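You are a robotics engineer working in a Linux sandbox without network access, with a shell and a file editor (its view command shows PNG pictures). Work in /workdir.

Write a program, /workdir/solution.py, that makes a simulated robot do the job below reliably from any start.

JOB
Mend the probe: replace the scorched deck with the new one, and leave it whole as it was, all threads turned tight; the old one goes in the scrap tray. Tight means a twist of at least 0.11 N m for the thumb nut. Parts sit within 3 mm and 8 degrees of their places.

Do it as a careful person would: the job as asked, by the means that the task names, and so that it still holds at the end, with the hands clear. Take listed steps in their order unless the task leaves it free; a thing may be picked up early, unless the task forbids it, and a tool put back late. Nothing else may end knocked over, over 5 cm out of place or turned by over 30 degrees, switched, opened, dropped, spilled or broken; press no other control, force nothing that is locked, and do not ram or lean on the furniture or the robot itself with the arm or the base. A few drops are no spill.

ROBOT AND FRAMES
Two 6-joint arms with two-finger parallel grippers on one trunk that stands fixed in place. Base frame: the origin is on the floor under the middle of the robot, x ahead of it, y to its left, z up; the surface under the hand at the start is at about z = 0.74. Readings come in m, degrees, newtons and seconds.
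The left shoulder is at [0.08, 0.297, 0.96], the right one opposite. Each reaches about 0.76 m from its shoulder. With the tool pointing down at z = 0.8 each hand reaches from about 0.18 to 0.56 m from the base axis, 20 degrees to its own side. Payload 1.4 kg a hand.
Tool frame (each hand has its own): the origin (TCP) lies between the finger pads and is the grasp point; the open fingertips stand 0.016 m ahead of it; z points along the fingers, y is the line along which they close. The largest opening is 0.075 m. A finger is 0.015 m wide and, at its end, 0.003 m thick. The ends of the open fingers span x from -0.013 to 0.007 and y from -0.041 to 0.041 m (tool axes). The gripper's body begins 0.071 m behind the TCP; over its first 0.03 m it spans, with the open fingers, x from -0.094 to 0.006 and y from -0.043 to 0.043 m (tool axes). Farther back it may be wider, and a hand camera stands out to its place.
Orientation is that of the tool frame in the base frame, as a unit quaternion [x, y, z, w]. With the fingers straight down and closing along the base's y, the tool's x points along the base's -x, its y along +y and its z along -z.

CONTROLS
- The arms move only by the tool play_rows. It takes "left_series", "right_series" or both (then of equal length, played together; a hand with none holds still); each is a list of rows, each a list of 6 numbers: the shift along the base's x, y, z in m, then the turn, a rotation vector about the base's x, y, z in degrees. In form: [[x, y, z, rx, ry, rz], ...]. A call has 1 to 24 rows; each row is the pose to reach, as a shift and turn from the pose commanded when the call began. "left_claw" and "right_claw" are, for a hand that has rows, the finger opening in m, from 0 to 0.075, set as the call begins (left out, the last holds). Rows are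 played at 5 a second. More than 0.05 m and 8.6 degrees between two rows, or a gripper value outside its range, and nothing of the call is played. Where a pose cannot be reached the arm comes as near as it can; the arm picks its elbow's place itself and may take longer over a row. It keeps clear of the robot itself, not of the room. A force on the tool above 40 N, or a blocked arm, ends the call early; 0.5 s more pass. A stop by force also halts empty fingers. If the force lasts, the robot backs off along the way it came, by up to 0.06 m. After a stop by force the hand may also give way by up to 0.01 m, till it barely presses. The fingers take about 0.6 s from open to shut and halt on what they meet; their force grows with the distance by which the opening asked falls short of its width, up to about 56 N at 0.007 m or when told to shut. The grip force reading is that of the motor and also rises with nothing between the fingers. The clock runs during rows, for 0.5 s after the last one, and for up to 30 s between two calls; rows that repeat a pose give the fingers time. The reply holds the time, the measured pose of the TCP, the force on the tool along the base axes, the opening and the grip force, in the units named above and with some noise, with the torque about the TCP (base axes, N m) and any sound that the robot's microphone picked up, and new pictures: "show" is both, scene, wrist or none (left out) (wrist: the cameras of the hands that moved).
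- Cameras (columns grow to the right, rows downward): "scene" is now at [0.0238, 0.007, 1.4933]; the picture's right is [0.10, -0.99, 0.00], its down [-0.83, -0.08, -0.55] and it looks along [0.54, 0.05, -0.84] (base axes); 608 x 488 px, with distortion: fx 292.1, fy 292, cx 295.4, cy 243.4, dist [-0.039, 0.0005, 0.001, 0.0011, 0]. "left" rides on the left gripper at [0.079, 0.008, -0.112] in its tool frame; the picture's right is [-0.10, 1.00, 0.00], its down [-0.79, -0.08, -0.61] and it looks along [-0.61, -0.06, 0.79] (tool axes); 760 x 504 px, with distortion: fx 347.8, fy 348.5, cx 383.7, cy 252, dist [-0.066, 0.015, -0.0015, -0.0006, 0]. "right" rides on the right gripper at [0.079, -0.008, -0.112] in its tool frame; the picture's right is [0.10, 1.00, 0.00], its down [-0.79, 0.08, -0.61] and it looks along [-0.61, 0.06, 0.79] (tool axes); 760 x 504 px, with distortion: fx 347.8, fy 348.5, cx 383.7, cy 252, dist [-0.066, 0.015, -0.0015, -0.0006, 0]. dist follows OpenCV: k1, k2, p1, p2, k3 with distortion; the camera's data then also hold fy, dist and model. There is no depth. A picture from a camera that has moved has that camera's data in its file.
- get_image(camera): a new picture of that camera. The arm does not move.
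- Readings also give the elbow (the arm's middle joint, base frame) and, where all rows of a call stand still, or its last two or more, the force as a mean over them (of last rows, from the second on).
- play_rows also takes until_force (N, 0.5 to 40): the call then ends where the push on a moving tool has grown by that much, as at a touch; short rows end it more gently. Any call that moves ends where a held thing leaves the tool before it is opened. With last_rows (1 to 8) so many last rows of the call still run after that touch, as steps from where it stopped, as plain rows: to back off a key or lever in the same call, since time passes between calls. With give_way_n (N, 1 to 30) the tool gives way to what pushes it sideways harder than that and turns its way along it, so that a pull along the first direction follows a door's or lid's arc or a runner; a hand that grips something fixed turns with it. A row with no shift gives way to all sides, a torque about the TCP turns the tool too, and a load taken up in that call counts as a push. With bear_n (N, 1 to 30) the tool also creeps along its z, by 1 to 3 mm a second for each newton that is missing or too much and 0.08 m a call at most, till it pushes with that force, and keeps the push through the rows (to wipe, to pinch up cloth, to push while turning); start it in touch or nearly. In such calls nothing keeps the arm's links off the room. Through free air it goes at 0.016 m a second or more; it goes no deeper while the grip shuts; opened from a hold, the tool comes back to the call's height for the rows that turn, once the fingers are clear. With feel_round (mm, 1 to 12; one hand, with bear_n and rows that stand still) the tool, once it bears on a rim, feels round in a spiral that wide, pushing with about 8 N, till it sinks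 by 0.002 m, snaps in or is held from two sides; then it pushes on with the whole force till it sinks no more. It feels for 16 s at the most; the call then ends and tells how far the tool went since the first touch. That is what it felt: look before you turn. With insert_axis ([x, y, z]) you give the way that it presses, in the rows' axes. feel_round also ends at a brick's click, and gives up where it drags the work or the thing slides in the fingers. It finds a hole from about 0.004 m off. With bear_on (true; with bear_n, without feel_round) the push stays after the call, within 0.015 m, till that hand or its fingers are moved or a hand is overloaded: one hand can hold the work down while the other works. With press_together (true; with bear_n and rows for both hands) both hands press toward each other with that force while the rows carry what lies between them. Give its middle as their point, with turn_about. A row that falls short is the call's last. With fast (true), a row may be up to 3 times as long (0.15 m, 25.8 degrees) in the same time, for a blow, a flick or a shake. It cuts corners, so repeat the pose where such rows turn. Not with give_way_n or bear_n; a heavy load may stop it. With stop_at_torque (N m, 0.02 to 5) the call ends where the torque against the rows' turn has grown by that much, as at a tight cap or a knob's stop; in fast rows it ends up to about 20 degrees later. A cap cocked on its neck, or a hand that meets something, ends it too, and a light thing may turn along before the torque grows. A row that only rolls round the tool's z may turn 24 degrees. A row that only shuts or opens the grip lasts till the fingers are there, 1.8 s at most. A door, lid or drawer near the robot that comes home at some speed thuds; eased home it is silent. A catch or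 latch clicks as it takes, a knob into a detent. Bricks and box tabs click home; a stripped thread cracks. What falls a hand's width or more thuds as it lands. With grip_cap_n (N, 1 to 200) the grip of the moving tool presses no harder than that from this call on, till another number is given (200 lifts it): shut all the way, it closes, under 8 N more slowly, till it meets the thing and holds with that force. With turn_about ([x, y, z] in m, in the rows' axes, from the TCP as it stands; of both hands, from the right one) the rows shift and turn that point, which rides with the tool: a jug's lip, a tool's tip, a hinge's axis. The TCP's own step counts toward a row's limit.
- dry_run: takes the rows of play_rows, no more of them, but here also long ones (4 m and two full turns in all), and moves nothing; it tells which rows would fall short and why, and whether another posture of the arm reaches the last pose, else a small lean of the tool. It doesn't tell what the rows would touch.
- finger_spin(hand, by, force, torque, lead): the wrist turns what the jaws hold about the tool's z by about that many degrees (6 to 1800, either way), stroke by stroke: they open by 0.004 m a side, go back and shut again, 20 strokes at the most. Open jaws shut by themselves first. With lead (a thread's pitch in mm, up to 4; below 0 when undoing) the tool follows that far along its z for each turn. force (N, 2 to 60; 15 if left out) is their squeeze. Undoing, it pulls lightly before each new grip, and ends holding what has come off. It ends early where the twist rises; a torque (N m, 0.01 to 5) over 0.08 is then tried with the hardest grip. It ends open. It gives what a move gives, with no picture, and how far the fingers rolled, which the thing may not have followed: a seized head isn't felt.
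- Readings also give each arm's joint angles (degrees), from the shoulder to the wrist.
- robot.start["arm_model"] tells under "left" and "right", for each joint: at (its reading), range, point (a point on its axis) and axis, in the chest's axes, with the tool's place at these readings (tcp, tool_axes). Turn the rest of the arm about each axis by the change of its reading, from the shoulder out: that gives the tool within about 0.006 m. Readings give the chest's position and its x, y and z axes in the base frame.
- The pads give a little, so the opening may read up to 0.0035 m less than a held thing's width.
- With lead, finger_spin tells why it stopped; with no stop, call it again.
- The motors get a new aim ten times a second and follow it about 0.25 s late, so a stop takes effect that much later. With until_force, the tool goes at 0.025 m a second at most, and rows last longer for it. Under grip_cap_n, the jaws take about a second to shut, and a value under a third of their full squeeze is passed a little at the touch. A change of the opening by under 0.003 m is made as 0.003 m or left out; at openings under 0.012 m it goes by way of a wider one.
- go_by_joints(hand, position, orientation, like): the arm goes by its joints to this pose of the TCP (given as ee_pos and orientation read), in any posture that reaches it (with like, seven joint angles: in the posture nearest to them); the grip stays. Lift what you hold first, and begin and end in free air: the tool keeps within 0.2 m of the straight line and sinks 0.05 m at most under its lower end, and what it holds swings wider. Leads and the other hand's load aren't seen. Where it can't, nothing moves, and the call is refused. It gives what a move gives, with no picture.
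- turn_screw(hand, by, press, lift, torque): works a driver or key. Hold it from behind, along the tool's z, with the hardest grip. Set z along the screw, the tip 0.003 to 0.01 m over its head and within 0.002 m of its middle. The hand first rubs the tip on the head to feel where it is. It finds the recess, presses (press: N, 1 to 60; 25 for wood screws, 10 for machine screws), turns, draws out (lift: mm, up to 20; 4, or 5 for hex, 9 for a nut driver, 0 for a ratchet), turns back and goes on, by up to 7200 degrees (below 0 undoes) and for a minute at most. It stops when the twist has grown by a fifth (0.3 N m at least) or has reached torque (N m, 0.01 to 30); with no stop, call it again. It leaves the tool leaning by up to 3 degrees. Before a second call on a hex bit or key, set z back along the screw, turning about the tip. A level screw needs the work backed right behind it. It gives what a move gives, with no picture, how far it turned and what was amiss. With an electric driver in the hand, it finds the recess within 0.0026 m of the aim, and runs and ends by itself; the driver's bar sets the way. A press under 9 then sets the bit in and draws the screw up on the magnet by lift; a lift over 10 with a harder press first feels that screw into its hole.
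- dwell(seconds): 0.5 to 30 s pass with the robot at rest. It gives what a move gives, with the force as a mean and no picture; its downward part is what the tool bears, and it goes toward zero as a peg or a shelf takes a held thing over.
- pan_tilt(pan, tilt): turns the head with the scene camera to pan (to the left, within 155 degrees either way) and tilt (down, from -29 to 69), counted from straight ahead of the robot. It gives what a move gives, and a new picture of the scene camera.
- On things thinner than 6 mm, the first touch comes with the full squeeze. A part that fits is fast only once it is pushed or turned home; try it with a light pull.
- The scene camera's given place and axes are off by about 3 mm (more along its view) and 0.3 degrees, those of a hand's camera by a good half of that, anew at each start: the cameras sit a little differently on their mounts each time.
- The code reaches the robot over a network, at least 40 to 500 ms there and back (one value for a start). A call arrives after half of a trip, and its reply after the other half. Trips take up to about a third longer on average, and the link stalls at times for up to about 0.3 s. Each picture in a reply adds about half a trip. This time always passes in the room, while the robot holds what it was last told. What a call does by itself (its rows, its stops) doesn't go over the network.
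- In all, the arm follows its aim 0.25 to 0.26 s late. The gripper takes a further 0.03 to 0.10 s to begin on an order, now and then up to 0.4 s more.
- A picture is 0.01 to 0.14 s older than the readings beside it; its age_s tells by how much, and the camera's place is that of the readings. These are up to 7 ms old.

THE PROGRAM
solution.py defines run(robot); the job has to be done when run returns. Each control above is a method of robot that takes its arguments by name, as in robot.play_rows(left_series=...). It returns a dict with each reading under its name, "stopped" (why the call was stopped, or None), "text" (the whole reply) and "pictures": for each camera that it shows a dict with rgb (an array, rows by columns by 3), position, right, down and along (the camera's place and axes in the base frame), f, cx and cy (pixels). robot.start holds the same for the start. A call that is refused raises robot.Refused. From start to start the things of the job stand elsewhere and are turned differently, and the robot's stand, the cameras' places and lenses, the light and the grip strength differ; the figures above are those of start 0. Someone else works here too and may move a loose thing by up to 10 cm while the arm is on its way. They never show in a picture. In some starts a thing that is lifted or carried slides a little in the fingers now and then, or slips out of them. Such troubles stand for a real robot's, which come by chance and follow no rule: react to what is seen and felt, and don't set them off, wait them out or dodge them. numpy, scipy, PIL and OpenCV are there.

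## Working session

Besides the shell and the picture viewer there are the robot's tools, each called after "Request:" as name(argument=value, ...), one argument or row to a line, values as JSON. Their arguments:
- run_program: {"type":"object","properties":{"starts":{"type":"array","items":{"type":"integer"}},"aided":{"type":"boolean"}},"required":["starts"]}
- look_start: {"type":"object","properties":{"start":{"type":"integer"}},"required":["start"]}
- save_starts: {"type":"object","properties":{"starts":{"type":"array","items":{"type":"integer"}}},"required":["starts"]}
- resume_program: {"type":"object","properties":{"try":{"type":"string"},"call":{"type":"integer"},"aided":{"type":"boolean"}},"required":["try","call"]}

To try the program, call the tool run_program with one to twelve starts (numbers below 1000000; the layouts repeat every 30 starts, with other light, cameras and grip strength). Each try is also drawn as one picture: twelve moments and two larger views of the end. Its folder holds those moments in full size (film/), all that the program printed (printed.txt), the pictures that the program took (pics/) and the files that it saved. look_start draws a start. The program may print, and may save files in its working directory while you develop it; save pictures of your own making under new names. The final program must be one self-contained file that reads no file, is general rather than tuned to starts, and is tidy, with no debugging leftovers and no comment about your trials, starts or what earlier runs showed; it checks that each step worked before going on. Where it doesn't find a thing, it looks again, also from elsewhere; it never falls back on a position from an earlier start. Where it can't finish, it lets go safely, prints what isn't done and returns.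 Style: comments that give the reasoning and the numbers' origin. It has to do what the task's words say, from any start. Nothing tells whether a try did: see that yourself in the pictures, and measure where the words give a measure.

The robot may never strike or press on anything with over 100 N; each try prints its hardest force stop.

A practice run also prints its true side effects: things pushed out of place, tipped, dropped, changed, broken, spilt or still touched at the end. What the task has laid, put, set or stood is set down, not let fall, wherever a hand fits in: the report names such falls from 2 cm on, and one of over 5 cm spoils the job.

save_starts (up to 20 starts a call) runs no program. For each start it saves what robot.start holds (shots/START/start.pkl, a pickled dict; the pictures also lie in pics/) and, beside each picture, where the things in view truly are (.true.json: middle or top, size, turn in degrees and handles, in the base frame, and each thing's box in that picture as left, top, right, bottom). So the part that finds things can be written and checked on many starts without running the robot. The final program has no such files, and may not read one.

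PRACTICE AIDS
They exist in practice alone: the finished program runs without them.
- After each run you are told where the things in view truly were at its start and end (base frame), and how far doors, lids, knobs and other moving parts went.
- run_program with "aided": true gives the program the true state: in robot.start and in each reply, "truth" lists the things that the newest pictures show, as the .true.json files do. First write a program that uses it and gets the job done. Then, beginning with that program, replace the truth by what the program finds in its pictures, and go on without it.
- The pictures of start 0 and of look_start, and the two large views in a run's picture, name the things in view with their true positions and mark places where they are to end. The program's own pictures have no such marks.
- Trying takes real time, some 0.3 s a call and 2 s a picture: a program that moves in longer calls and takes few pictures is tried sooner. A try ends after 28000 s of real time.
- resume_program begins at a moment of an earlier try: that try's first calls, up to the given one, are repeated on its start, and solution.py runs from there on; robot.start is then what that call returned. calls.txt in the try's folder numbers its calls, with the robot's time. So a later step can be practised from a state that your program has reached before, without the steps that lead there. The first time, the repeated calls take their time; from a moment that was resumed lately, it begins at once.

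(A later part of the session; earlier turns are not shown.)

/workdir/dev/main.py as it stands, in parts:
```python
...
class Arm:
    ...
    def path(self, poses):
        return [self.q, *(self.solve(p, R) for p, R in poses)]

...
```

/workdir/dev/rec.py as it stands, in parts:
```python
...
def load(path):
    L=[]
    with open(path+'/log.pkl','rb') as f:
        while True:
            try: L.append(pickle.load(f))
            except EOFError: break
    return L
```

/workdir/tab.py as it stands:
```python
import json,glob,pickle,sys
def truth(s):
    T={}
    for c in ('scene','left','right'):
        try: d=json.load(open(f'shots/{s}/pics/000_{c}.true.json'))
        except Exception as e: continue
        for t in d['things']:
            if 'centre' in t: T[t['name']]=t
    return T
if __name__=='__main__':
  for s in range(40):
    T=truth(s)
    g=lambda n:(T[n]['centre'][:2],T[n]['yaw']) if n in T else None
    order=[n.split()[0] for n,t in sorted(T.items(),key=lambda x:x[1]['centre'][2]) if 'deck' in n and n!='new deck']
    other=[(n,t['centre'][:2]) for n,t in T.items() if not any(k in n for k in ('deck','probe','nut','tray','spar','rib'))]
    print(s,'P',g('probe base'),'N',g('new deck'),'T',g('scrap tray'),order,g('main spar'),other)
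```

Request:
run_program(
  starts=[1020,1021,1022,1023,1024,1025,1026,1027,1028,1029],
)

```text
start 1020: the program ran to its end; ended at 772 s after 425 calls; force stops 0; side effects: none; picture: runs/037_start1020/film.png
truly, at the start (base frame, m): probe base middle [0.528, 0.15, 0.802], turned -118.0 degrees; new deck middle [0.526, -0.16, 0.749], turned 144.0 degrees; camera deck middle [0.528, 0.15, 0.797], turned -118.0 degrees; compass deck middle [0.528, 0.15, 0.815], turned -118.0 degrees; radio deck middle [0.528, 0.15, 0.833], turned -118.0 degrees; probe shell middle [0.528, 0.15, 0.806], turned -118.0 degrees; probe lid middle [0.528, 0.15, 0.847], turned -118.0 degrees; thumb nut middle [0.528, 0.15, 0.859], turned -118.0 degrees; scorched deck middle [0.528, 0.15, 0.779], turned -118.0 degrees; scrap tray top [0.446, 0.022, 0.744], turned 11.0 degrees; scrap tray middle [0.446, 0.022, 0.752], turned 11.0 degrees; main spar middle [0.64, 0.397, 0.759], turned 0.0 degrees; rear spar middle [0.64, 0.433, 0.758], turned 0.0 degrees; servo rib middle [0.568, 0.494, 0.761], turned -90.0 degrees
truly, at the end (base frame, m): probe base middle [0.518, 0.155, 0.802], turned 24.0 degrees; new deck middle [0.518, 0.155, 0.779], turned 23.0 degrees; camera deck middle [0.518, 0.155, 0.797], turned 25.0 degrees; compass deck middle [0.518, 0.155, 0.815], turned 25.0 degrees; radio deck middle [0.517, 0.155, 0.833], turned 22.0 degrees; probe shell middle [0.518, 0.155, 0.806], turned 24.0 degrees; probe lid middle [0.518, 0.155, 0.847], turned 23.0 degrees; thumb nut middle [0.518, 0.155, 0.859], turned -127.0 degrees; scorched deck middle [0.442, 0.034, 0.753], turned -161.0 degrees; scrap tray top [0.446, 0.022, 0.744], turned 11.0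 degrees; servo rib middle [0.568, 0.494, 0.761], turned -90.0 degrees; wing rib middle [0.567, 0.547, 0.76], turned -90.0 degrees; wing rib middle [0.571, 0.584, 0.762], turned -90.0 degrees; wing rib middle [0.563, 0.621, 0.759], turned -90.0 degrees; rib holder middle [0.572, 0.555, 0.748], turned -90.0 degrees; rear spar middle [0.64, 0.433, 0.758], turned 0.0 degrees
Trouble: the scrap tray is out of reach
Trouble: the scorched deck is not where it was
Done: the new deck is in, the nut is tight and the scorched deck is in the tray.

start 1021: the program ran to its end; ended at 20 s after 18 calls; force stops 0; side effects: none; picture: runs/037_start1021/film.png
truly, at the start (base frame, m): probe base middle [0.52, 0.193, 0.802], turned -100.0 degrees; new deck middle [0.492, 0.113, 0.749], turned 103.0 degrees; camera deck middle [0.52, 0.193, 0.797], turned -100.0 degrees; compass deck middle [0.52, 0.193, 0.815], turned -100.0 degrees; radio deck middle [0.52, 0.193, 0.833], turned -100.0 degrees; probe shell middle [0.52, 0.193, 0.806], turned -100.0 degrees; probe lid middle [0.52, 0.193, 0.847], turned -100.0 degrees; thumb nut middle [0.52, 0.193, 0.859], turned -100.0 degrees; scorched deck middle [0.52, 0.193, 0.779], turned -100.0 degrees; scrap tray top [0.55, -0.04, 0.744], turned -90.0 degrees; scrap tray middle [0.55, -0.04, 0.752], turned -90.0 degrees
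truly, at the end (base frame, m): probe base middle [0.52, 0.193, 0.802], turned -100.0 degrees; new deck middle [0.492, 0.113, 0.749], turned 103.0 degrees; camera deck middle [0.52, 0.193, 0.797], turned -100.0 degrees; compass deck middle [0.52, 0.193, 0.815], turned -100.0 degrees; radio deck middle [0.52, 0.193, 0.833], turned -100.0 degrees; probe shell middle [0.52, 0.193, 0.806], turned -100.0 degrees; probe lid middle [0.52, 0.193, 0.847], turned -100.0 degrees; thumb nut middle [0.52, 0.193, 0.859], turned -100.0 degrees; scorched deck middle [0.52, 0.193, 0.779], turned -100.0 degrees; scrap tray top [0.55, -0.04, 0.744], turned -90.0 degrees
Trouble: it found no way there; nothing moved
Trouble: it found no way there; nothing moved
Trouble: it found no way there; nothing moved
Trouble: it found no way there; nothing moved
Trouble: it found no way there; nothing moved
Trouble: it found no way there; nothing moved
Not done: could not find the probe, the new deck and the tray (it found no way there; nothing moved), nor what comes after it.

start 1022: the program ran to its end; ended at 426 s after 196 calls; force stops 0; side effects: none; picture: runs/037_start1022/film.png
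truly, at the start (base frame, m): probe base middle [0.448, 0.146, 0.802], turned -61.0 degrees; new deck middle [0.73, 0.268, 0.749], turned -3.0 degrees; camera deck middle [0.448, 0.146, 0.797], turned -61.0 degrees; compass deck middle [0.448, 0.146, 0.815], turned -61.0 degrees; radio deck middle [0.448, 0.146, 0.833], turned -61.0 degrees; probe shell middle [0.448, 0.146, 0.806], turned -61.0 degrees; probe lid middle [0.448, 0.146, 0.847], turned -61.0 degrees; thumb nut middle [0.448, 0.146, 0.859], turned -61.0 degrees; scorched deck middle [0.448, 0.146, 0.779], turned -61.0 degrees; scrap tray top [0.697, 0.062, 0.744], turned 48.0 degrees
truly, at the end (base frame, m): probe base middle [0.366, 0.218, 0.802], turned -58.0 degrees; new deck middle [0.371, 0.354, 0.749], turned 10.0 degrees; camera deck middle [0.516, 0.249, 0.749], turned -29.0 degrees; compass deck middle [0.366, 0.026, 0.749], turned -85.0 degrees; radio deck middle [0.486, 0.338, 0.749], turned -38.0 degrees; probe shell middle [0.473, 0.178, 0.776], turned -59.0 degrees; probe lid middle [0.428, 0.101, 0.745], turned -71.0 degrees; thumb nut middle [0.367, 0.116, 0.747], turned -4.0 degrees; scorched deck middle [0.61, -0.065, 0.749], turned -77.0 degrees; scrap tray top [0.697, 0.062, 0.744], turned 48.0 degrees
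Trouble: the scrap tray is out of reach
Trouble: there is no room on the table for the scorched deck
Trouble: there is no room on the table for the scorched deck
Trouble: there is no room on the table for the scorched deck
Trouble: there is no room on the table for the scorched deck
Trouble: there is no room on the table for the scorched deck
Not done: could not put the scorched deck in the tray (there is no room on the table for the scorched deck), nor what comes after it.

start 1023: the program ran to its end; ended at 859 s after 471 calls; force stops 0; side effects: none; picture: runs/037_start1023/film.png
truly, at the start (base frame, m): probe base middle [0.484, 0.186, 0.802], turned -134.0 degrees; new deck middle [0.36, -0.079, 0.749], turned 55.0 degrees; camera deck middle [0.484, 0.186, 0.797], turned -134.0 degrees; compass deck middle [0.484, 0.186, 0.815], turned -134.0 degrees; radio deck middle [0.484, 0.186, 0.833], turned -134.0 degrees; probe shell middle [0.484, 0.186, 0.806], turned -134.0 degrees; probe lid middle [0.484, 0.186, 0.847], turned -134.0 degrees; thumb nut middle [0.484, 0.186, 0.859], turned -134.0 degrees; scorched deck middle [0.484, 0.186, 0.779], turned -134.0 degrees; scrap tray top [0.55, -0.09, 0.744], turned -90.0 degrees; main spar middle [0.54, 0.397, 0.759], turned 0.0 degrees; scrap tray middle [0.55, -0.09, 0.752], turned -90.0 degrees; rear spar middle [0.54, 0.433, 0.758], turned 0.0 degrees; spar rest middle [0.54, 0.415, 0.747], turned 0.0 degrees; servo rib middle [0.468, 0.494, 0.761], turned -90.0 degrees; wing rib middle [0.467, 0.547, 0.76], turned -90.0 degrees
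truly, at the end (base frame, m): probe base middle [0.47, 0.193, 0.802], turned -84.0 degrees; new deck middle [0.471, 0.193, 0.779], turned -85.0 degrees; camera deck middle [0.47, 0.193, 0.797], turned -84.0 degrees; compass deck middle [0.47, 0.193, 0.815], turned -84.0 degrees; radio deck middle [0.47, 0.193, 0.833], turned -84.0 degrees; probe shell middle [0.47, 0.193, 0.806], turned -78.0 degrees; probe lid middle [0.47, 0.193, 0.847], turned -85.0 degrees; thumb nut middle [0.47, 0.193, 0.859], turned -92.0 degrees; scorched deck middle [0.549, -0.091, 0.753], turned 91.0 degrees; scrap tray top [0.55, -0.091, 0.744], turned -90.0 degrees; servo rib middle [0.468, 0.494, 0.761], turned -90.0 degrees; wing rib middle [0.467, 0.547, 0.76], turned -90.0 degrees; wing rib middle [0.472, 0.584, 0.762], turned -90.0 degrees; rib holder middle [0.472, 0.555, 0.748], turned -90.0 degrees; wing rib middle [0.464, 0.621, 0.759], turned -90.0 degrees; rear spar middle [0.54, 0.433, 0.758], turned 0.0 degrees
Done: the new deck is in, the nut is tight and the scorched deck is in the tray.

start 1024: the program ran to its end; ended at 956 s after 471 calls; force stops 0; side effects: none; picture: runs/037_start1024/film.png
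truly, at the start (base frame, m): probe base middle [0.494, 0.091, 0.802], turned -41.0 degrees; new deck middle [0.502, 0.2, 0.749], turned -144.0 degrees; camera deck middle [0.494, 0.091, 0.797], turned -41.0 degrees; compass deck middle [0.494, 0.091, 0.815], turned -41.0 degrees; radio deck middle [0.494, 0.091, 0.833], turned -41.0 degrees; probe shell middle [0.494, 0.091, 0.806], turned -41.0 degrees; probe lid middle [0.494, 0.091, 0.847], turned -41.0 degrees; thumb nut middle [0.494, 0.091, 0.859], turned -41.0 degrees; scorched deck middle [0.494, 0.091, 0.779], turned -41.0 degrees; scrap tray top [0.46, -0.069, 0.744], turned -82.0 degrees; scrap tray middle [0.46, -0.069, 0.752], turned -82.0 degrees
truly, at the end (base frame, m): probe base middle [0.496, 0.1, 0.802], turned 93.0 degrees; new deck middle [0.496, 0.1, 0.779], turned 93.0 degrees; camera deck middle [0.496, 0.1, 0.797], turned 92.0 degrees; compass deck middle [0.496, 0.1, 0.815], turned 92.0 degrees; radio deck middle [0.496, 0.1, 0.833], turned 92.0 degrees; probe shell middle [0.495, 0.1, 0.806], turned 91.0 degrees; probe lid middle [0.495, 0.1, 0.847], turned 93.0 degrees; thumb nut middle [0.496, 0.1, 0.859], turned 66.0 degrees; scorched deck middle [0.46, -0.07, 0.753], turned -1.0 degrees; scrap tray top [0.46, -0.07, 0.744], turned -82.0 degrees; servo rib middle [0.568, 0.494, 0.761], turned -90.0 degrees; wing rib middle [0.567, 0.547, 0.76], turned -90.0 degrees; wing rib middle [0.572, 0.584, 0.762], turned -90.0 degrees; wing rib middle [0.564, 0.621, 0.759], turned -90.0 degrees; rib holder middle [0.572, 0.555, 0.748], turned -90.0 degrees; rear spar middle [0.64, 0.433, 0.758], turned 0.0 degrees
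Trouble: the compass deck is not where it was
Done: the new deck is in, the nut is tight and the scorched deck is in the tray.

start 1025: the program ran to its end; ended at 369 s after 179 calls; force stops 0; side effects: none; picture: runs/037_start1025/film.png
truly, at the start (base frame, m): probe base middle [0.532, 0.266, 0.802], turned -140.0 degrees; new deck middle [0.679, 0.249, 0.749], turned -4.0 degrees; camera deck middle [0.532, 0.266, 0.797], turned -140.0 degrees; compass deck middle [0.532, 0.266, 0.815], turned -140.0 degrees; radio deck middle [0.532, 0.266, 0.833], turned -140.0 degrees; probe shell middle [0.532, 0.266, 0.806], turned -140.0 degrees; probe lid middle [0.532, 0.266, 0.847], turned -140.0 degrees; thumb nut middle [0.532, 0.266, 0.859], turned -140.0 degrees; scorched deck middle [0.532, 0.266, 0.779], turned -140.0 degrees; scrap tray top [0.7, 0.06, 0.744], turned -90.0 degrees
truly, at the end (base frame, m): probe base middle [0.337, 0.286, 0.802], turned -137.0 degrees; new deck middle [0.342, 0.419, 0.749], turned 24.0 degrees; camera deck middle [0.473, 0.372, 0.749], turned -122.0 degrees; compass deck middle [0.398, 0.138, 0.749], turned -159.0 degrees; radio deck middle [0.488, 0.284, 0.749], turned -135.0 degrees; probe shell middle [0.308, 0.167, 0.776], turned -161.0 degrees; probe lid middle [0.428, 0.227, 0.745], turned -125.0 degrees; thumb nut middle [0.369, 0.198, 0.747], turned 60.0 degrees; scorched deck middle [0.325, 0.523, 0.749], turned -94.0 degrees; scrap tray top [0.7, 0.06, 0.744], turned -90.0 degrees
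Trouble: there is no room on the table for the scorched deck
Trouble: there is no room on the table for the scorched deck
Trouble: there is no room on the table for the scorched deck
Trouble: there is no room on the table for the scorched deck
Trouble: there is no room on the table for the scorched deck
Trouble: there is no room on the table for the scorched deck
Not done: could not put the scorched deck in the tray (there is no room on the table for the scorched deck), nor what comes after it.

start 1026: the program ran to its end; ended at 811 s after 403 calls; force stops 0; side effects: none; picture: runs/037_start1026/film.png
truly, at the start (base frame, m): probe base middle [0.56, 0.239, 0.802], turned -124.0 degrees; new deck middle [0.502, 0.102, 0.749], turned 161.0 degrees; camera deck middle [0.56, 0.239, 0.797], turned -124.0 degrees; compass deck middle [0.56, 0.239, 0.815], turned -124.0 degrees; radio deck middle [0.56, 0.239, 0.833], turned -124.0 degrees; probe shell middle [0.56, 0.239, 0.806], turned -124.0 degrees; probe lid middle [0.56, 0.239, 0.847], turned -124.0 degrees; thumb nut middle [0.56, 0.239, 0.859], turned -124.0 degrees; scorched deck middle [0.56, 0.239, 0.779], turned -124.0 degrees; scrap tray top [0.467, -0.021, 0.744], turned -148.0 degrees; scrap tray middle [0.467, -0.021, 0.752], turned -148.0 degrees; main spar middle [0.59, 0.447, 0.759], turned 0.0 degrees; rear spar middle [0.59, 0.483, 0.758], turned 0.0 degrees; spar rest middle [0.59, 0.465, 0.747], turned 0.0 degrees; servo rib middle [0.518, 0.544, 0.761], turned -90.0 degrees; wing rib middle [0.517, 0.597, 0.76], turned -90.0 degrees
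truly, at the end (base frame, m): probe base middle [0.566, 0.236, 0.802], turned -128.0 degrees; new deck middle [0.566, 0.236, 0.779], turned -128.0 degrees; camera deck middle [0.566, 0.236, 0.797], turned -128.0 degrees; compass deck middle [0.566, 0.236, 0.815], turned -127.0 degrees; radio deck middle [0.566, 0.236, 0.833], turned -129.0 degrees; probe shell middle [0.566, 0.236, 0.806], turned -128.0 degrees; probe lid middle [0.567, 0.236, 0.847], turned -129.0 degrees; thumb nut middle [0.566, 0.236, 0.859], turned -13.0 degrees; scorched deck middle [0.467, -0.019, 0.753], turned 142.0 degrees; scrap tray top [0.467, -0.021, 0.744], turned -148.0 degrees; servo rib middle [0.518, 0.544, 0.761], turned -90.0 degrees; wing rib middle [0.517, 0.597, 0.76], turned -90.0 degrees; rear spar middle [0.59, 0.483, 0.758], turned 0.0 degrees; wing rib middle [0.522, 0.634, 0.762], turned -90.0 degrees; rib holder middle [0.522, 0.605, 0.748], turned -90.0 degrees; main spar middle [0.59, 0.447, 0.759], turned 0.0 degrees
Trouble: the new deck is not where it was
Done: the new deck is in, the nut is tight and the scorched deck is in the tray.

start 1027: the program ran to its end; ended at 757 s after 430 calls; force stops 0; side effects: none; picture: runs/037_start1027/film.png
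truly, at the start (base frame, m): probe base middle [0.454, 0.276, 0.802], turned -84.0 degrees; new deck middle [0.362, 0.147, 0.749], turned -118.0 degrees; camera deck middle [0.455, 0.276, 0.797], turned -84.0 degrees; compass deck middle [0.454, 0.276, 0.815], turned -84.0 degrees; radio deck middle [0.454, 0.276, 0.833], turned -84.0 degrees; probe shell middle [0.454, 0.276, 0.806], turned -84.0 degrees; probe lid middle [0.455, 0.276, 0.847], turned -84.0 degrees; thumb nut middle [0.454, 0.276, 0.859], turned -84.0 degrees; scorched deck middle [0.455, 0.276, 0.779], turned -84.0 degrees; scrap tray top [0.55, 0.06, 0.744], turned -90.0 degrees; scrap tray middle [0.55, 0.06, 0.752], turned -90.0 degrees; main spar middle [0.54, 0.547, 0.759], turned 0.0 degrees; rear spar middle [0.54, 0.583, 0.758], turned 0.0 degrees; spar rest middle [0.54, 0.565, 0.747], turned 0.0 degrees; servo rib middle [0.468, 0.644, 0.761], turned -90.0 degrees; wing rib middle [0.467, 0.697, 0.76], turned -90.0 degrees
truly, at the end (base frame, m): probe base middle [0.465, 0.271, 0.802], turned 23.0 degrees; new deck middle [0.466, 0.271, 0.779], turned 22.0 degrees; camera deck middle [0.466, 0.271, 0.797], turned 23.0 degrees; compass deck middle [0.466, 0.271, 0.815], turned 25.0 degrees; radio deck middle [0.466, 0.271, 0.833], turned 22.0 degrees; probe shell middle [0.466, 0.271, 0.806], turned 21.0 degrees; probe lid middle [0.465, 0.271, 0.847], turned 22.0 degrees; thumb nut middle [0.465, 0.271, 0.859], turned 146.0 degrees; scorched deck middle [0.551, 0.058, 0.753], turned -129.0 degrees; scrap tray top [0.552, 0.058, 0.744], turned -90.0 degrees; main spar middle [0.54, 0.547, 0.759], turned 0.0 degrees; servo rib middle [0.468, 0.644, 0.761], turned -90.0 degrees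; rear spar middle [0.54, 0.583, 0.758], turned 0.0 degrees; wing rib middle [0.467, 0.697, 0.76], turned -90.0 degrees; spar rest middle [0.54, 0.565, 0.747], turned 0.0 degrees; rib holder middle [0.472, 0.705, 0.748], turned -90.0 degrees
Done: the new deck is in, the nut is tight and the scorched deck is in the tray.

start 1028: the program ran to its end; ended at 391 s after 201 calls; force stops 0; side effects: none; picture: runs/037_start1028/film.png
truly, at the start (base frame, m): probe base middle [0.461, 0.229, 0.802], turned -179.0 degrees; new deck middle [0.301, 0.181, 0.749], turned -120.0 degrees; camera deck middle [0.461, 0.229, 0.797], turned -179.0 degrees; compass deck middle [0.461, 0.229, 0.815], turned -179.0 degrees; radio deck middle [0.461, 0.229, 0.833], turned -179.0 degrees; probe shell middle [0.461, 0.229, 0.806], turned -179.0 degrees; probe lid middle [0.461, 0.229, 0.847], turned -179.0 degrees; thumb nut middle [0.461, 0.229, 0.859], turned -179.0 degrees; scorched deck middle [0.461, 0.229, 0.779], turned -179.0 degrees; scrap tray top [0.585, 0.107, 0.744], turned 88.0 degrees; scrap tray middle [0.585, 0.107, 0.752], turned 88.0 degrees; main spar middle [0.59, 0.497, 0.759], turned 0.0 degrees
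truly, at the end (base frame, m): probe base middle [0.341, 0.32, 0.802], turned -176.0 degrees; new deck middle [0.34, 0.321, 0.779], turned -176.0 degrees; camera deck middle [0.235, 0.363, 0.749], turned -114.0 degrees; compass deck middle [0.479, 0.395, 0.749], turned -167.0 degrees; radio deck middle [0.327, 0.454, 0.749], turned -150.0 degrees; probe shell middle [0.448, 0.293, 0.776], turned -180.0 degrees; probe lid middle [0.402, 0.217, 0.745], turned 168.0 degrees; thumb nut middle [0.281, 0.409, 0.747], turned 57.0 degrees; scorched deck middle [0.585, 0.105, 0.753], turned -179.0 degrees; scrap tray top [0.586, 0.105, 0.744], turned 88.0 degrees; servo rib middle [0.518, 0.594, 0.761], turned -90.0 degrees; wing rib middle [0.517, 0.647, 0.76], turned -90.0 degrees; rear spar middle [0.59, 0.533, 0.758], turned 0.0 degrees; main spar middle [0.59, 0.497, 0.759], turned 0.0 degrees; wing rib middle [0.522, 0.684, 0.762], turned -90.0 degrees; rib holder middle [0.522, 0.655, 0.748], turned -90.0 degrees
Trouble: no hand can get at the camera deck
Trouble: no hand can get at the camera deck
Trouble: no hand can get at the camera deck
Trouble: no hand can get at the camera deck
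Trouble: no hand can get at the camera deck
Trouble: no hand can get at the camera deck
Not done: could not put on the camera deck (no hand can get at the camera deck), nor what comes after it.

start 1029: the program ran to its end; ended at 854 s after 445 calls; force stops 0; side effects: none; picture: runs/037_start1029/film.png
truly, at the start (base frame, m): probe base middle [0.539, 0.153, 0.802], turned -121.0 degrees; new deck middle [0.567, 0.047, 0.749], turned -49.0 degrees; camera deck middle [0.539, 0.153, 0.797], turned -121.0 degrees; compass deck middle [0.539, 0.153, 0.815], turned -121.0 degrees; radio deck middle [0.539, 0.153, 0.833], turned -121.0 degrees; probe shell middle [0.539, 0.153, 0.806], turned -121.0 degrees; probe lid middle [0.539, 0.153, 0.847], turned -121.0 degrees; thumb nut middle [0.539, 0.153, 0.859], turned -121.0 degrees; scorched deck middle [0.539, 0.153, 0.779], turned -121.0 degrees; scrap tray top [0.566, -0.081, 0.744], turned -176.0 degrees; scrap tray middle [0.566, -0.081, 0.752], turned -176.0 degrees; main spar middle [0.64, 0.397, 0.759], turned 0.0 degrees; rear spar middle [0.64, 0.433, 0.758], turned 0.0 degrees; servo rib middle [0.568, 0.494, 0.761], turned -90.0 degrees; spar rest middle [0.64, 0.415, 0.747], turned 0.0 degrees
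truly, at the end (base frame, m): probe base middle [0.535, 0.15, 0.802], turned -60.0 degrees; new deck middle [0.535, 0.15, 0.779], turned -60.0 degrees; camera deck middle [0.535, 0.15, 0.797], turned -61.0 degrees; compass deck middle [0.535, 0.15, 0.815], turned -60.0 degrees; radio deck middle [0.535, 0.15, 0.833], turned -61.0 degrees; probe shell middle [0.535, 0.15, 0.806], turned -63.0 degrees; probe lid middle [0.535, 0.149, 0.847], turned -59.0 degrees; thumb nut middle [0.535, 0.15, 0.859], turned -147.0 degrees; scorched deck middle [0.565, -0.084, 0.753], turned -135.0 degrees; scrap tray top [0.566, -0.081, 0.744], turned -176.0 degrees; servo rib middle [0.568, 0.494, 0.761], turned -90.0 degrees; wing rib middle [0.567, 0.547, 0.76], turned -90.0 degrees; wing rib middle [0.572, 0.584, 0.762], turned -90.0 degrees; wing rib middle [0.564, 0.621, 0.759], turned -90.0 degrees; rib holder middle [0.572, 0.555, 0.748], turned -90.0 degrees; rear spar middle [0.64, 0.433, 0.758], turned 0.0 degrees
Trouble: the left arm was stopped: stopped in row 4 (left hand): the held thing left the tool; the commanded pose is now the measured one
Done: the new deck is in, the nut is tight and the scorched deck is in the tray.
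```

View /workdir/runs/037_start1022/film.png

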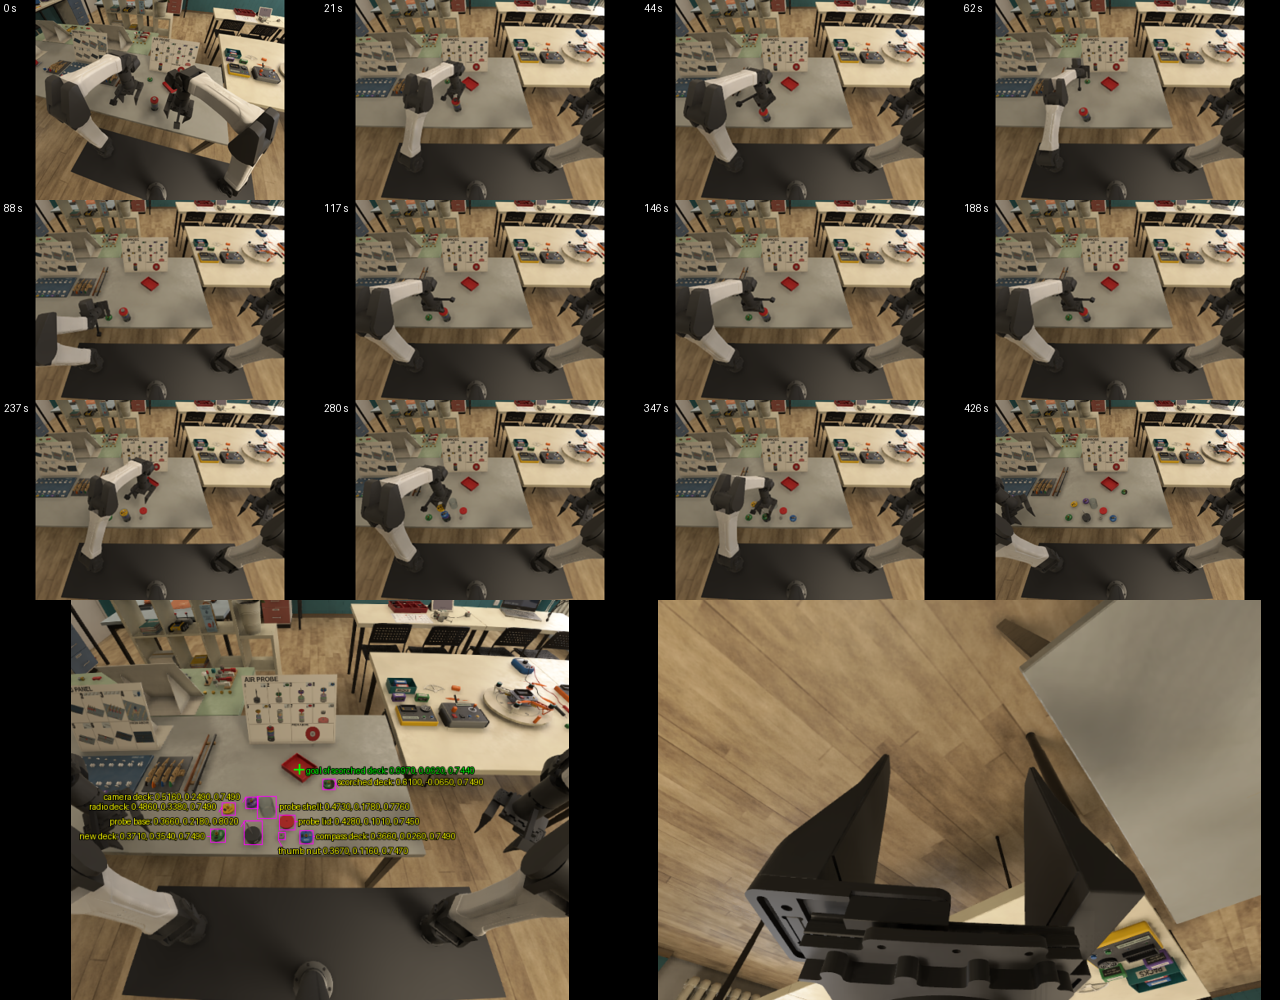

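```bash
cd /workdir && cat runs/037_start1021/calls.txt; ls shots | sort -n | tr '\n' ' '; echo; cat dev/t7.py; ls runs/037_start1022 runs/037_start1022/pics | head -20
```

```text
1 2.3 s dwell
2 4.6 s dwell
3 6.8 s dwell
4 9.1 s dwell
5 11.4 s dwell
6 13.8 s dwell
7 15.7 s go_by_joints
8 19.2 s play_rows
0 1 2 3 4 5 6 7 8 9 10 11 12 13 14 15 16 17 18 19 20 21 22 23 24 25 26 27 28 29 30 31 32 33 34 35 36 37 38 39 
import sys,time,pickle,json;sys.path.insert(0,'/workdir/dev');sys.path.insert(0,'/workdir')
from drv import *
import tab
M.log=lambda *a:None;M.note=lambda *a:None
class Fake:
    def __init__(s,st): s.start=st
for s in map(int,sys.argv[1:]):
    st=pickle.load(open(f'/workdir/shots/{s}/start.pkl','rb'));J=Job(Fake(st));T=tab.truth(s)
    J.table=Table(View(st['pictures']['scene']))
    J.probe.p=at(T['probe base']['centre']);J.new.p=at(T['new deck']['centre']);J.new.R=turned(T['new deck']['yaw'])
    t=T.get('scrap tray') or {2:dict(centre=[.705,.065],yaw=50),5:dict(centre=[.65,.05],yaw=0)}[s%30];J.tray.p=at(t['centre']);J.tray.R=turned(t['yaw'])
    t0=time.process_time()
    try: J.choose_spot()
    except Trouble as e: print(s,e);continue
    t1=time.process_time();J.probe.p=J.spot
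    g=J.best_grip(J.new,J.new.p,0,anyhow);d=J.tray_drops()
    print(s,J.worker.side,J.spot[:2],'t %.1f %.1f'%(t1-t0,time.process_time()-t1),'new',g and (round(g[0],1),g[1].side,*g[2:]),'tray',{(a.side[0],p):round(float(c),1) for (a,p),c in d.items() if c<np.inf})
runs/037_start1022:
calls.txt
film
film.png
pics
printed.txt
solution.py

runs/037_start1022/pics:
000_left.json
000_left.png
000_right.json
000_right.png
000_scene.json
000_scene.png
006_scene.json
006_scene.png
007_left.json
007_left.png
008_left.json
```

```bash
cd /workdir && cat tab.py | head -30; python3 - <<'E'
import sys;sys.path.insert(0,'/workdir')
import tab
for s in range(40):
    T=tab.truth(s)
    print(s,*['%s %s %s'%(k[:5],T[k]['centre'][:2],T[k]['yaw']) if k in T else k[:5]+' -' for k in('probe base','new deck','scrap tray')],sep=' | ')
E
python3 dev/t7.py 2 5 2>&1 | cut -c1-400
```

```text
import json,glob,pickle,sys
def truth(s):
    T={}
    for c in ('scene','left','right'):
        try: d=json.load(open(f'shots/{s}/pics/000_{c}.true.json'))
        except Exception as e: continue
        for t in d['things']:
            if 'centre' in t: T[t['name']]=t
    return T
if __name__=='__main__':
  for s in range(40):
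    T=truth(s)
    g=lambda n:(T[n]['centre'][:2],T[n]['yaw']) if n in T else None
    order=[n.split()[0] for n,t in sorted(T.items(),key=lambda x:x[1]['centre'][2]) if 'deck' in n and n!='new deck']
    other=[(n,t['centre'][:2]) for n,t in T.items() if not any(k in n for k in ('deck','probe','nut','tray','spar','rib'))]
    print(s,'P',g('probe base'),'N',g('new deck'),'T',g('scrap tray'),order,g('main spar'),other)
0 | probe [0.528, 0.15] -118.0 | new d [0.526, -0.16] 144.0 | scrap [0.446, 0.022] 11.0
1 | probe [0.52, 0.193] -100.0 | new d [0.492, 0.113] 103.0 | scrap [0.55, -0.04] -90.0
2 | probe [0.448, 0.146] -61.0 | new d [0.73, 0.268] -3.0 | scrap -
3 | probe [0.484, 0.186] -134.0 | new d [0.36, -0.079] 55.0 | scrap [0.55, -0.09] -90.0
4 | probe [0.494, 0.092] -41.0 | new d [0.502, 0.2] -144.0 | scrap [0.46, -0.069] -82.0
5 | probe [0.532, 0.266] -140.0 | new d [0.679, 0.25] -4.0 | scrap -
6 | probe [0.56, 0.239] -124.0 | new d [0.502, 0.102] 161.0 | scrap [0.467, -0.021] -148.0
7 | probe [0.454, 0.276] -84.0 | new d [0.362, 0.147] -118.0 | scrap [0.55, 0.06] -90.0
8 | probe [0.461, 0.229] -179.0 | new d [0.301, 0.181] -120.0 | scrap [0.585, 0.107] 88.0
9 | probe [0.539, 0.153] -121.0 | new d [0.567, 0.047] -49.0 | scrap [0.566, -0.081] -176.0
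10 | probe [0.559, 0.286] -137.0 | new d [0.4, 0.199] -44.0 | scrap [0.496, -0.015] -175.0
11 | probe [0.498, 0.262] -56.0 | new d [0.396, 0.298] 33.0 | scrap [0.55, 0.06] -90.0
12 | probe [0.542, 0.29] -44.0 | new d [0.361, 0.133] -140.0 | scrap [0.544, 0.084] 51.0
13 | probe [0.487, 0.176] -64.0 | new d [0.422, -0.019] -158.0 | scrap [0.55, -0.14] -90.0
14 | probe [0.521, 0.164] -34.0 | new d [0.419, 0.236] -148.0 | scrap [0.55, 0.01] -90.0
15 | probe [0.528, 0.197] -122.0 | new d [0.656, 0.177] -179.0 | scrap [0.607, -0.002] 81.0
16 | probe [0.46, -0.071] -155.0 | new d [0.28, -0.263] -89.0 | scrap [0.457, -0.293] -134.0
17 | probe [0.484, 0.071] -142.0 | new d [0.411, -0.03] 57.0 | scrap [0.55, -0.09] -90.0
18 | probe [0.502, 0.207] -169.0 | new d [0.477, -0.035] 117.0 | scrap [0.643, 0.065] 109.0
19 | probe [0.35, 0.154] -58.0 | new d [0.463, 0.188] -26.0 | scrap [0.621, 0.044] 146.0
20 | probe [0.5, 0.32] -167.0 | new d [0.39, -0.023] 34.0 | scrap [0.55, 0.01] -90.0
21 | probe [0.481, 0.22] -109.0 | new d [0.378, 0.015] -132.0 | scrap [0.521, 0.04] 63.0
22 | probe [0.542, 0.239] -20.0 | new d [0.456, 0.063] 37.0 | scrap [0.65, -0.04] -90.0
23 | probe [0.405, 0.195] -71.0 | new d [0.509, 0.053] 18.0 | scrap [0.452, 0.331] 78.0
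24 | probe [0.553, 0.206] -108.0 | new d [0.381, 0.178] 1.0 | scrap [0.347, 0.053] -108.0
25 | probe [0.569, 0.271] -76.0 | new d [0.313, 0.093] -15.0 | scrap [0.55, 0.06] -90.0
26 | probe [0.373, 0.215] -48.0 | new d [0.322, 0.053] -10.0 | scrap [0.55, 0.01] -90.0
27 | probe [0.534, 0.213] -139.0 | new d [0.544, 0.075] 122.0 | scrap [0.343, 0.076] 165.0
28 | probe [0.39, 0.191] -32.0 | new d [0.441, 0.282] 14.0 | scrap [0.55, 0.01] -90.0
29 | probe [0.473, 0.291] -21.0 | new d [0.451, 0.208] 77.0 | scrap [0.446, 0.038] -177.0
30 | probe [0.528, 0.15] -118.0 | new d [0.526, -0.16] 144.0 | scrap [0.446, 0.022] 11.0
31 | probe [0.52, 0.193] -100.0 | new d [0.492, 0.113] 103.0 | scrap [0.55, -0.04] -90.0
32 | probe [0.448, 0.146] -61.0 | new d [0.73, 0.268] -3.0 | scrap -
33 | probe [0.484, 0.186] -134.0 | new d [0.36, -0.079] 55.0 | scrap [0.55, -0.09] -90.0
34 | probe [0.494, 0.092] -41.0 | new d [0.502, 0.2] -144.0 | scrap [0.46, -0.069] -82.0
35 | probe [0.532, 0.266] -140.0 | new d [0.679, 0.249] -4.0 | scrap -
36 | probe [0.56, 0.239] -124.0 | new d [0.502, 0.102] 161.0 | scrap [0.467, -0.021] -148.0
37 | probe [0.454, 0.276] -84.0 | new d [0.362, 0.147] -118.0 | scrap [0.55, 0.06] -90.0
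38 | probe [0.461, 0.229] -179.0 | new d [0.301, 0.181] -120.0 | scrap [0.585, 0.107] 88.0
39 | probe [0.539, 0.153] -121.0 | new d [0.567, 0.047] -49.0 | scrap [0.566, -0.081] -176.0
2 left [0.37 0.22] t 0.3 0.1 new (np.float64(3.2), 'left', -20, 49) tray {('l', 49): 3.5}
5 left [0.35 0.29] t 0.4 0.2 new (np.float64(1.9), 'left', 0, 37) tray {('l', 37): 3.8, ('l', 44): 3.8, ('l', 49): 4.0}
```

View /workdir/runs/037_start1021/film.png

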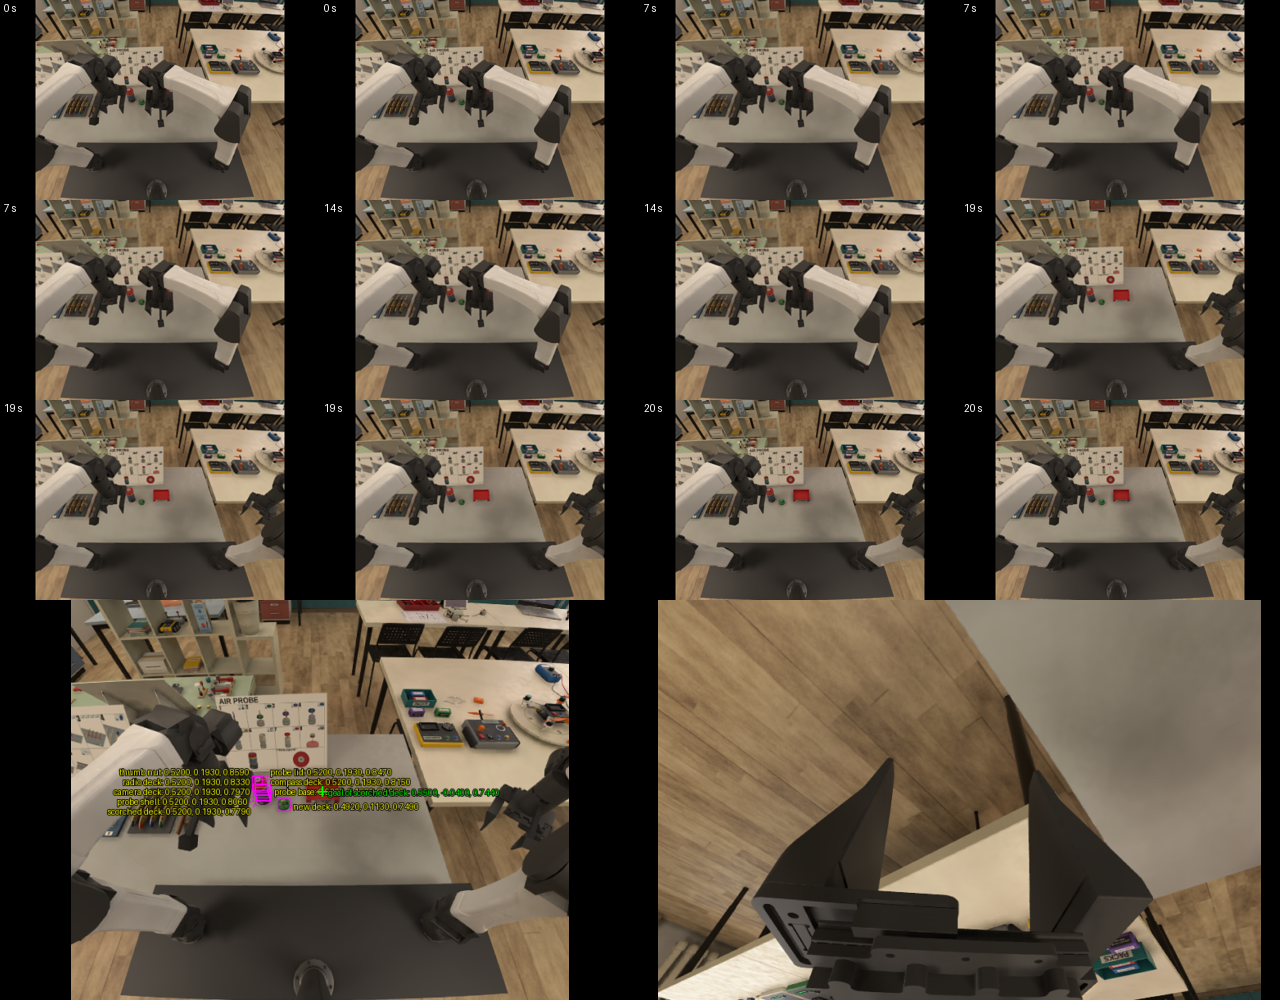

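Request:
save_starts(
  starts=[1020,1021,1022,1025,1028],
)

```text
shots/1020: start.pkl, pics/000_scene.true.json, pics/000_right.true.json, pics/000_left.true.json
shots/1021: start.pkl, pics/000_scene.true.json, pics/000_right.true.json, pics/000_left.true.json
shots/1022: start.pkl, pics/000_scene.true.json, pics/000_right.true.json, pics/000_left.true.json
shots/1025: start.pkl, pics/000_scene.true.json, pics/000_right.true.json, pics/000_left.true.json
shots/1028: start.pkl, pics/000_scene.true.json, pics/000_right.true.json, pics/000_left.true.json
```

```bash
cd /workdir && python3 - <<'E'
import pickle,numpy as np
for s in [1021,1,31,1020,1022,1025,1028]+list(range(2,30)):
    st=pickle.load(open(f'shots/{s}/start.pkl','rb'))
    print(s,st['left_ee_pos'],st['left_joint angles'],'|',st['right_ee_pos'],st['right_joint angles'])
print(st['arm_model']['left']['range'])
E
grep -n "REFUSED" runs/*/log.txt | cut -c1-200 | head -20
```

```text
1021 [0.2648, 0.201, 1.0343] [21.9, 1.3, 0.0, 91.1, 89.0, 90.4, 21.7] | [0.2718, -0.0188, 0.9898] [47.5, 24.0, 0.0, 73.2, 82.2, 89.5, 47.1]
1 [0.3073, 0.2384, 0.9904] [11.4, 6.5, 0.0, 95.6, 79.0, 89.0, 11.3] | [0.2726, -0.0374, 1.0121] [45.9, 21.6, 0.0, 71.4, 86.5, 90.6, 45.7]
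31 [0.3128, 0.2315, 0.9909] [12.6, 7.9, 0.0, 93.9, 79.2, 89.2, 12.4] | [0.2702, -0.0339, 0.9894] [46.1, 21.1, 0.0, 77.4, 81.0, 89.4, 45.9]
1020 [0.3111, 0.2463, 1.015] [10.6, 6.1, 0.0, 90.1, 83.4, 90.4, 10.5] | [0.2665, -0.0717, 0.9889] [42.6, 14.1, 0.0, 86.5, 78.8, 90.6, 42.6]
1022 [0.3091, 0.2483, 0.9881] [10.3, 5.2, 0.0, 97.3, 77.2, 90.5, 10.2] | [0.2726, -0.0091, 0.99] [48.3, 25.6, 0.0, 70.8, 82.7, 89.2, 47.9]
1025 [0.3133, 0.2893, 1.0241] [2.5, 6.0, 0.0, 88.2, 85.5, 90.8, 2.4] | [0.2719, 0.0225, 0.9906] [51.4, 32.2, 0.0, 60.7, 86.2, 89.6, 51.1]
1028 [0.2802, 0.2772, 1.0194] [4.4, -1.4, 0.0, 97.0, 84.0, 89.2, 4.3] | [0.275, 0.0236, 0.989] [51.6, 32.9, 0.0, 59.8, 86.4, 90.7, 51.4]
2 [0.3295, 0.2173, 0.9884] [14.5, 11.0, 0.0, 90.5, 78.1, 89.5, 14.5] | [0.2705, -0.0325, 1.0104] [46.1, 21.7, 0.0, 71.6, 85.8, 89.2, 45.8]
3 [0.2848, 0.2732, 1.0151] [5.6, -0.1, 0.0, 96.7, 83.3, 89.8, 5.3] | [0.2727, -0.0074, 0.9899] [48.5, 26.1, 0.0, 70.1, 83.0, 89.4, 48.2]
4 [0.2956, 0.1556, 1.0293] [27.0, 9.6, 0.0, 82.8, 86.8, 89.2, 26.8] | [0.2658, -0.0727, 0.9888] [42.5, 13.8, 0.0, 87.0, 78.5, 90.5, 42.3]
5 [0.2758, 0.2822, 0.9872] [4.3, -2.8, 0.0, 105.6, 77.0, 90.5, 3.7] | [0.2749, 0.0108, 0.9891] [50.5, 30.3, 0.0, 63.9, 85.1, 90.7, 50.2]
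6 [0.3387, 0.3124, 0.9887] [-1.9, 10.5, 0.0, 91.0, 77.8, 90.7, -1.9] | [0.2714, -0.0052, 0.9897] [48.9, 26.8, 0.0, 69.2, 83.6, 89.3, 48.5]
7 [0.2451, 0.3555, 1.0118] [-13.3, -7.8, 0.0, 104.6, 82.9, 90.5, -13.3] | [0.2708, 0.0281, 0.99] [51.9, 33.5, 0.0, 58.9, 87.0, 89.2, 51.6]
8 [0.2784, 0.2793, 0.9877] [4.0, -2.3, 0.0, 105.1, 76.8, 89.3, 4.0] | [0.272, 0.0124, 0.9903] [50.4, 29.8, 0.0, 64.5, 84.7, 89.3, 50.1]
9 [0.3304, 0.2167, 0.988] [14.6, 11.2, 0.0, 90.4, 78.0, 89.6, 14.7] | [0.2689, -0.0395, 0.9897] [45.6, 19.8, 0.0, 79.1, 80.5, 89.3, 45.2]
10 [0.3348, 0.3555, 0.9889] [-9.4, 10.4, 0.0, 91.1, 77.6, 90.7, -10.2] | [0.2725, 0.0072, 0.9897] [50.0, 29.2, 0.0, 65.5, 84.7, 89.6, 49.7]
11 [0.314, 0.3833, 0.9889] [-15.1, 7.5, 0.0, 94.5, 77.4, 90.8, -15.9] | [0.2725, 0.0073, 0.9894] [49.9, 29.2, 0.0, 65.6, 84.6, 89.3, 49.7]
12 [0.2881, 0.2698, 0.9879] [6.1, -0.1, 0.0, 102.7, 76.9, 89.6, 6.0] | [0.2741, 0.0129, 0.9888] [50.7, 30.8, 0.0, 63.2, 85.5, 90.5, 50.3]
13 [0.2893, 0.2714, 0.9879] [6.1, -0.1, 0.0, 102.7, 76.7, 90.2, 6.0] | [0.2693, -0.0556, 0.9883] [44.3, 17.3, 0.0, 82.5, 79.7, 90.7, 44.0]
14 [0.3402, 0.2547, 0.9877] [8.0, 11.8, 0.0, 89.7, 78.2, 90.1, 7.9] | [0.2694, -0.0418, 1.0138] [45.3, 20.1, 0.0, 73.1, 86.0, 89.4, 45.1]
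15 [0.3171, 0.2339, 0.9883] [12.0, 7.4, 0.0, 94.7, 77.3, 89.3, 11.9] | [0.2709, -0.0331, 0.9891] [46.1, 21.1, 0.0, 77.3, 80.8, 89.5, 45.9]
16 [0.2738, 0.0264, 0.9894] [47.0, 22.8, 0.0, 74.8, 81.7, 90.5, 46.7] | [0.3101, -0.2434, 1.021] [10.5, 6.2, 0.0, 88.7, 84.7, 89.4, 10.5]
17 [0.2939, 0.1637, 1.028] [26.3, 8.5, 0.0, 84.3, 86.5, 90.4, 26.3] | [0.268, -0.0651, 0.9893] [43.3, 15.1, 0.0, 85.1, 78.9, 90.6, 43.1]
18 [0.2773, 0.2851, 0.9878] [3.7, -2.8, 0.0, 105.4, 76.8, 90.7, 3.7] | [0.2722, 0.0018, 0.9894] [49.4, 28.0, 0.0, 67.4, 84.0, 89.3, 49.2]
19 [0.3417, 0.3028, 0.9889] [-0.2, 11.1, 0.0, 90.2, 78.0, 90.6, -0.2] | [0.272, 0.0037, 0.9896] [49.8, 28.8, 0.0, 66.2, 84.7, 89.7, 49.5]
20 [0.2758, 0.359, 0.9882] [-12.3, -1.0, 0.0, 103.8, 77.6, 90.6, -13.1] | [0.2756, 0.0094, 0.9899] [50.3, 30.0, 0.0, 64.1, 85.1, 90.7, 50.0]
21 [0.2814, 0.2763, 0.9879] [4.7, -1.6, 0.0, 104.3, 76.9, 89.4, 4.6] | [0.2727, 0.0165, 0.991] [50.7, 30.7, 0.0, 62.9, 85.3, 89.4, 50.4]
22 [0.3219, 0.2737, 1.0216] [5.2, 7.6, 0.0, 86.9, 84.8, 90.5, 5.0] | [0.2723, -0.0174, 0.9901] [47.6, 24.0, 0.0, 73.1, 82.0, 89.4, 47.4]
23 [0.3026, 0.3523, 0.9876] [-10.7, 4.1, 0.0, 98.6, 77.3, 89.2, -11.4] | [0.3983, -0.3044, 0.8845] [-0.4, 26.6, 0.0, 93.5, 59.5, 90.7, -0.3]
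24 [0.3047, 0.2545, 0.9878] [9.3, 3.9, 0.0, 98.7, 76.9, 90.6, 9.1] | [0.2725, 0.001, 0.9896] [49.3, 27.8, 0.0, 67.6, 83.9, 89.3, 49.1]
25 [0.2691, 0.2924, 0.9875] [2.2, -4.5, 0.0, 107.1, 77.0, 90.8, 2.2] | [0.2715, 0.008, 0.9895] [50.1, 29.6, 0.0, 65.0, 85.1, 89.4, 49.8]
26 [0.2853, 0.2759, 0.9876] [5.4, -0.9, 0.0, 103.7, 76.7, 90.5, 5.3] | [0.2726, -0.0073, 0.9898] [48.5, 26.1, 0.0, 70.1, 83.0, 89.3, 48.3]
27 [0.272, 0.2884, 0.9876] [3.0, -3.6, 0.0, 106.4, 77.1, 90.7, 2.9] | [0.2727, 0.0084, 0.9897] [49.9, 29.3, 0.0, 65.5, 84.5, 89.2, 49.7]
28 [0.3389, 0.2807, 0.9882] [3.8, 10.7, 0.0, 90.8, 77.9, 90.7, 3.8] | [0.273, 0.0118, 0.9896] [50.3, 30.1, 0.0, 64.3, 84.9, 89.4, 50.1]
29 [0.2513, 0.3021, 1.0315] [-0.8, -7.5, 0.0, 99.8, 87.2, 89.4, -1.7] | [0.2767, 0.0318, 0.989] [52.1, 33.8, 0.0, 58.4, 85.8, 90.5, 51.8]
[[-148.0, 173.0], [-88.0, 118.0], [0.0, 0.0], [2.0, 175.0], [-88.0, 88.0], [2.0, 178.0], [-118.0, 118.0]]
runs/025_start16/log.txt:542:[456 848] REFUSED play_rows row 6 steps farther than a row can; nothing moved
```

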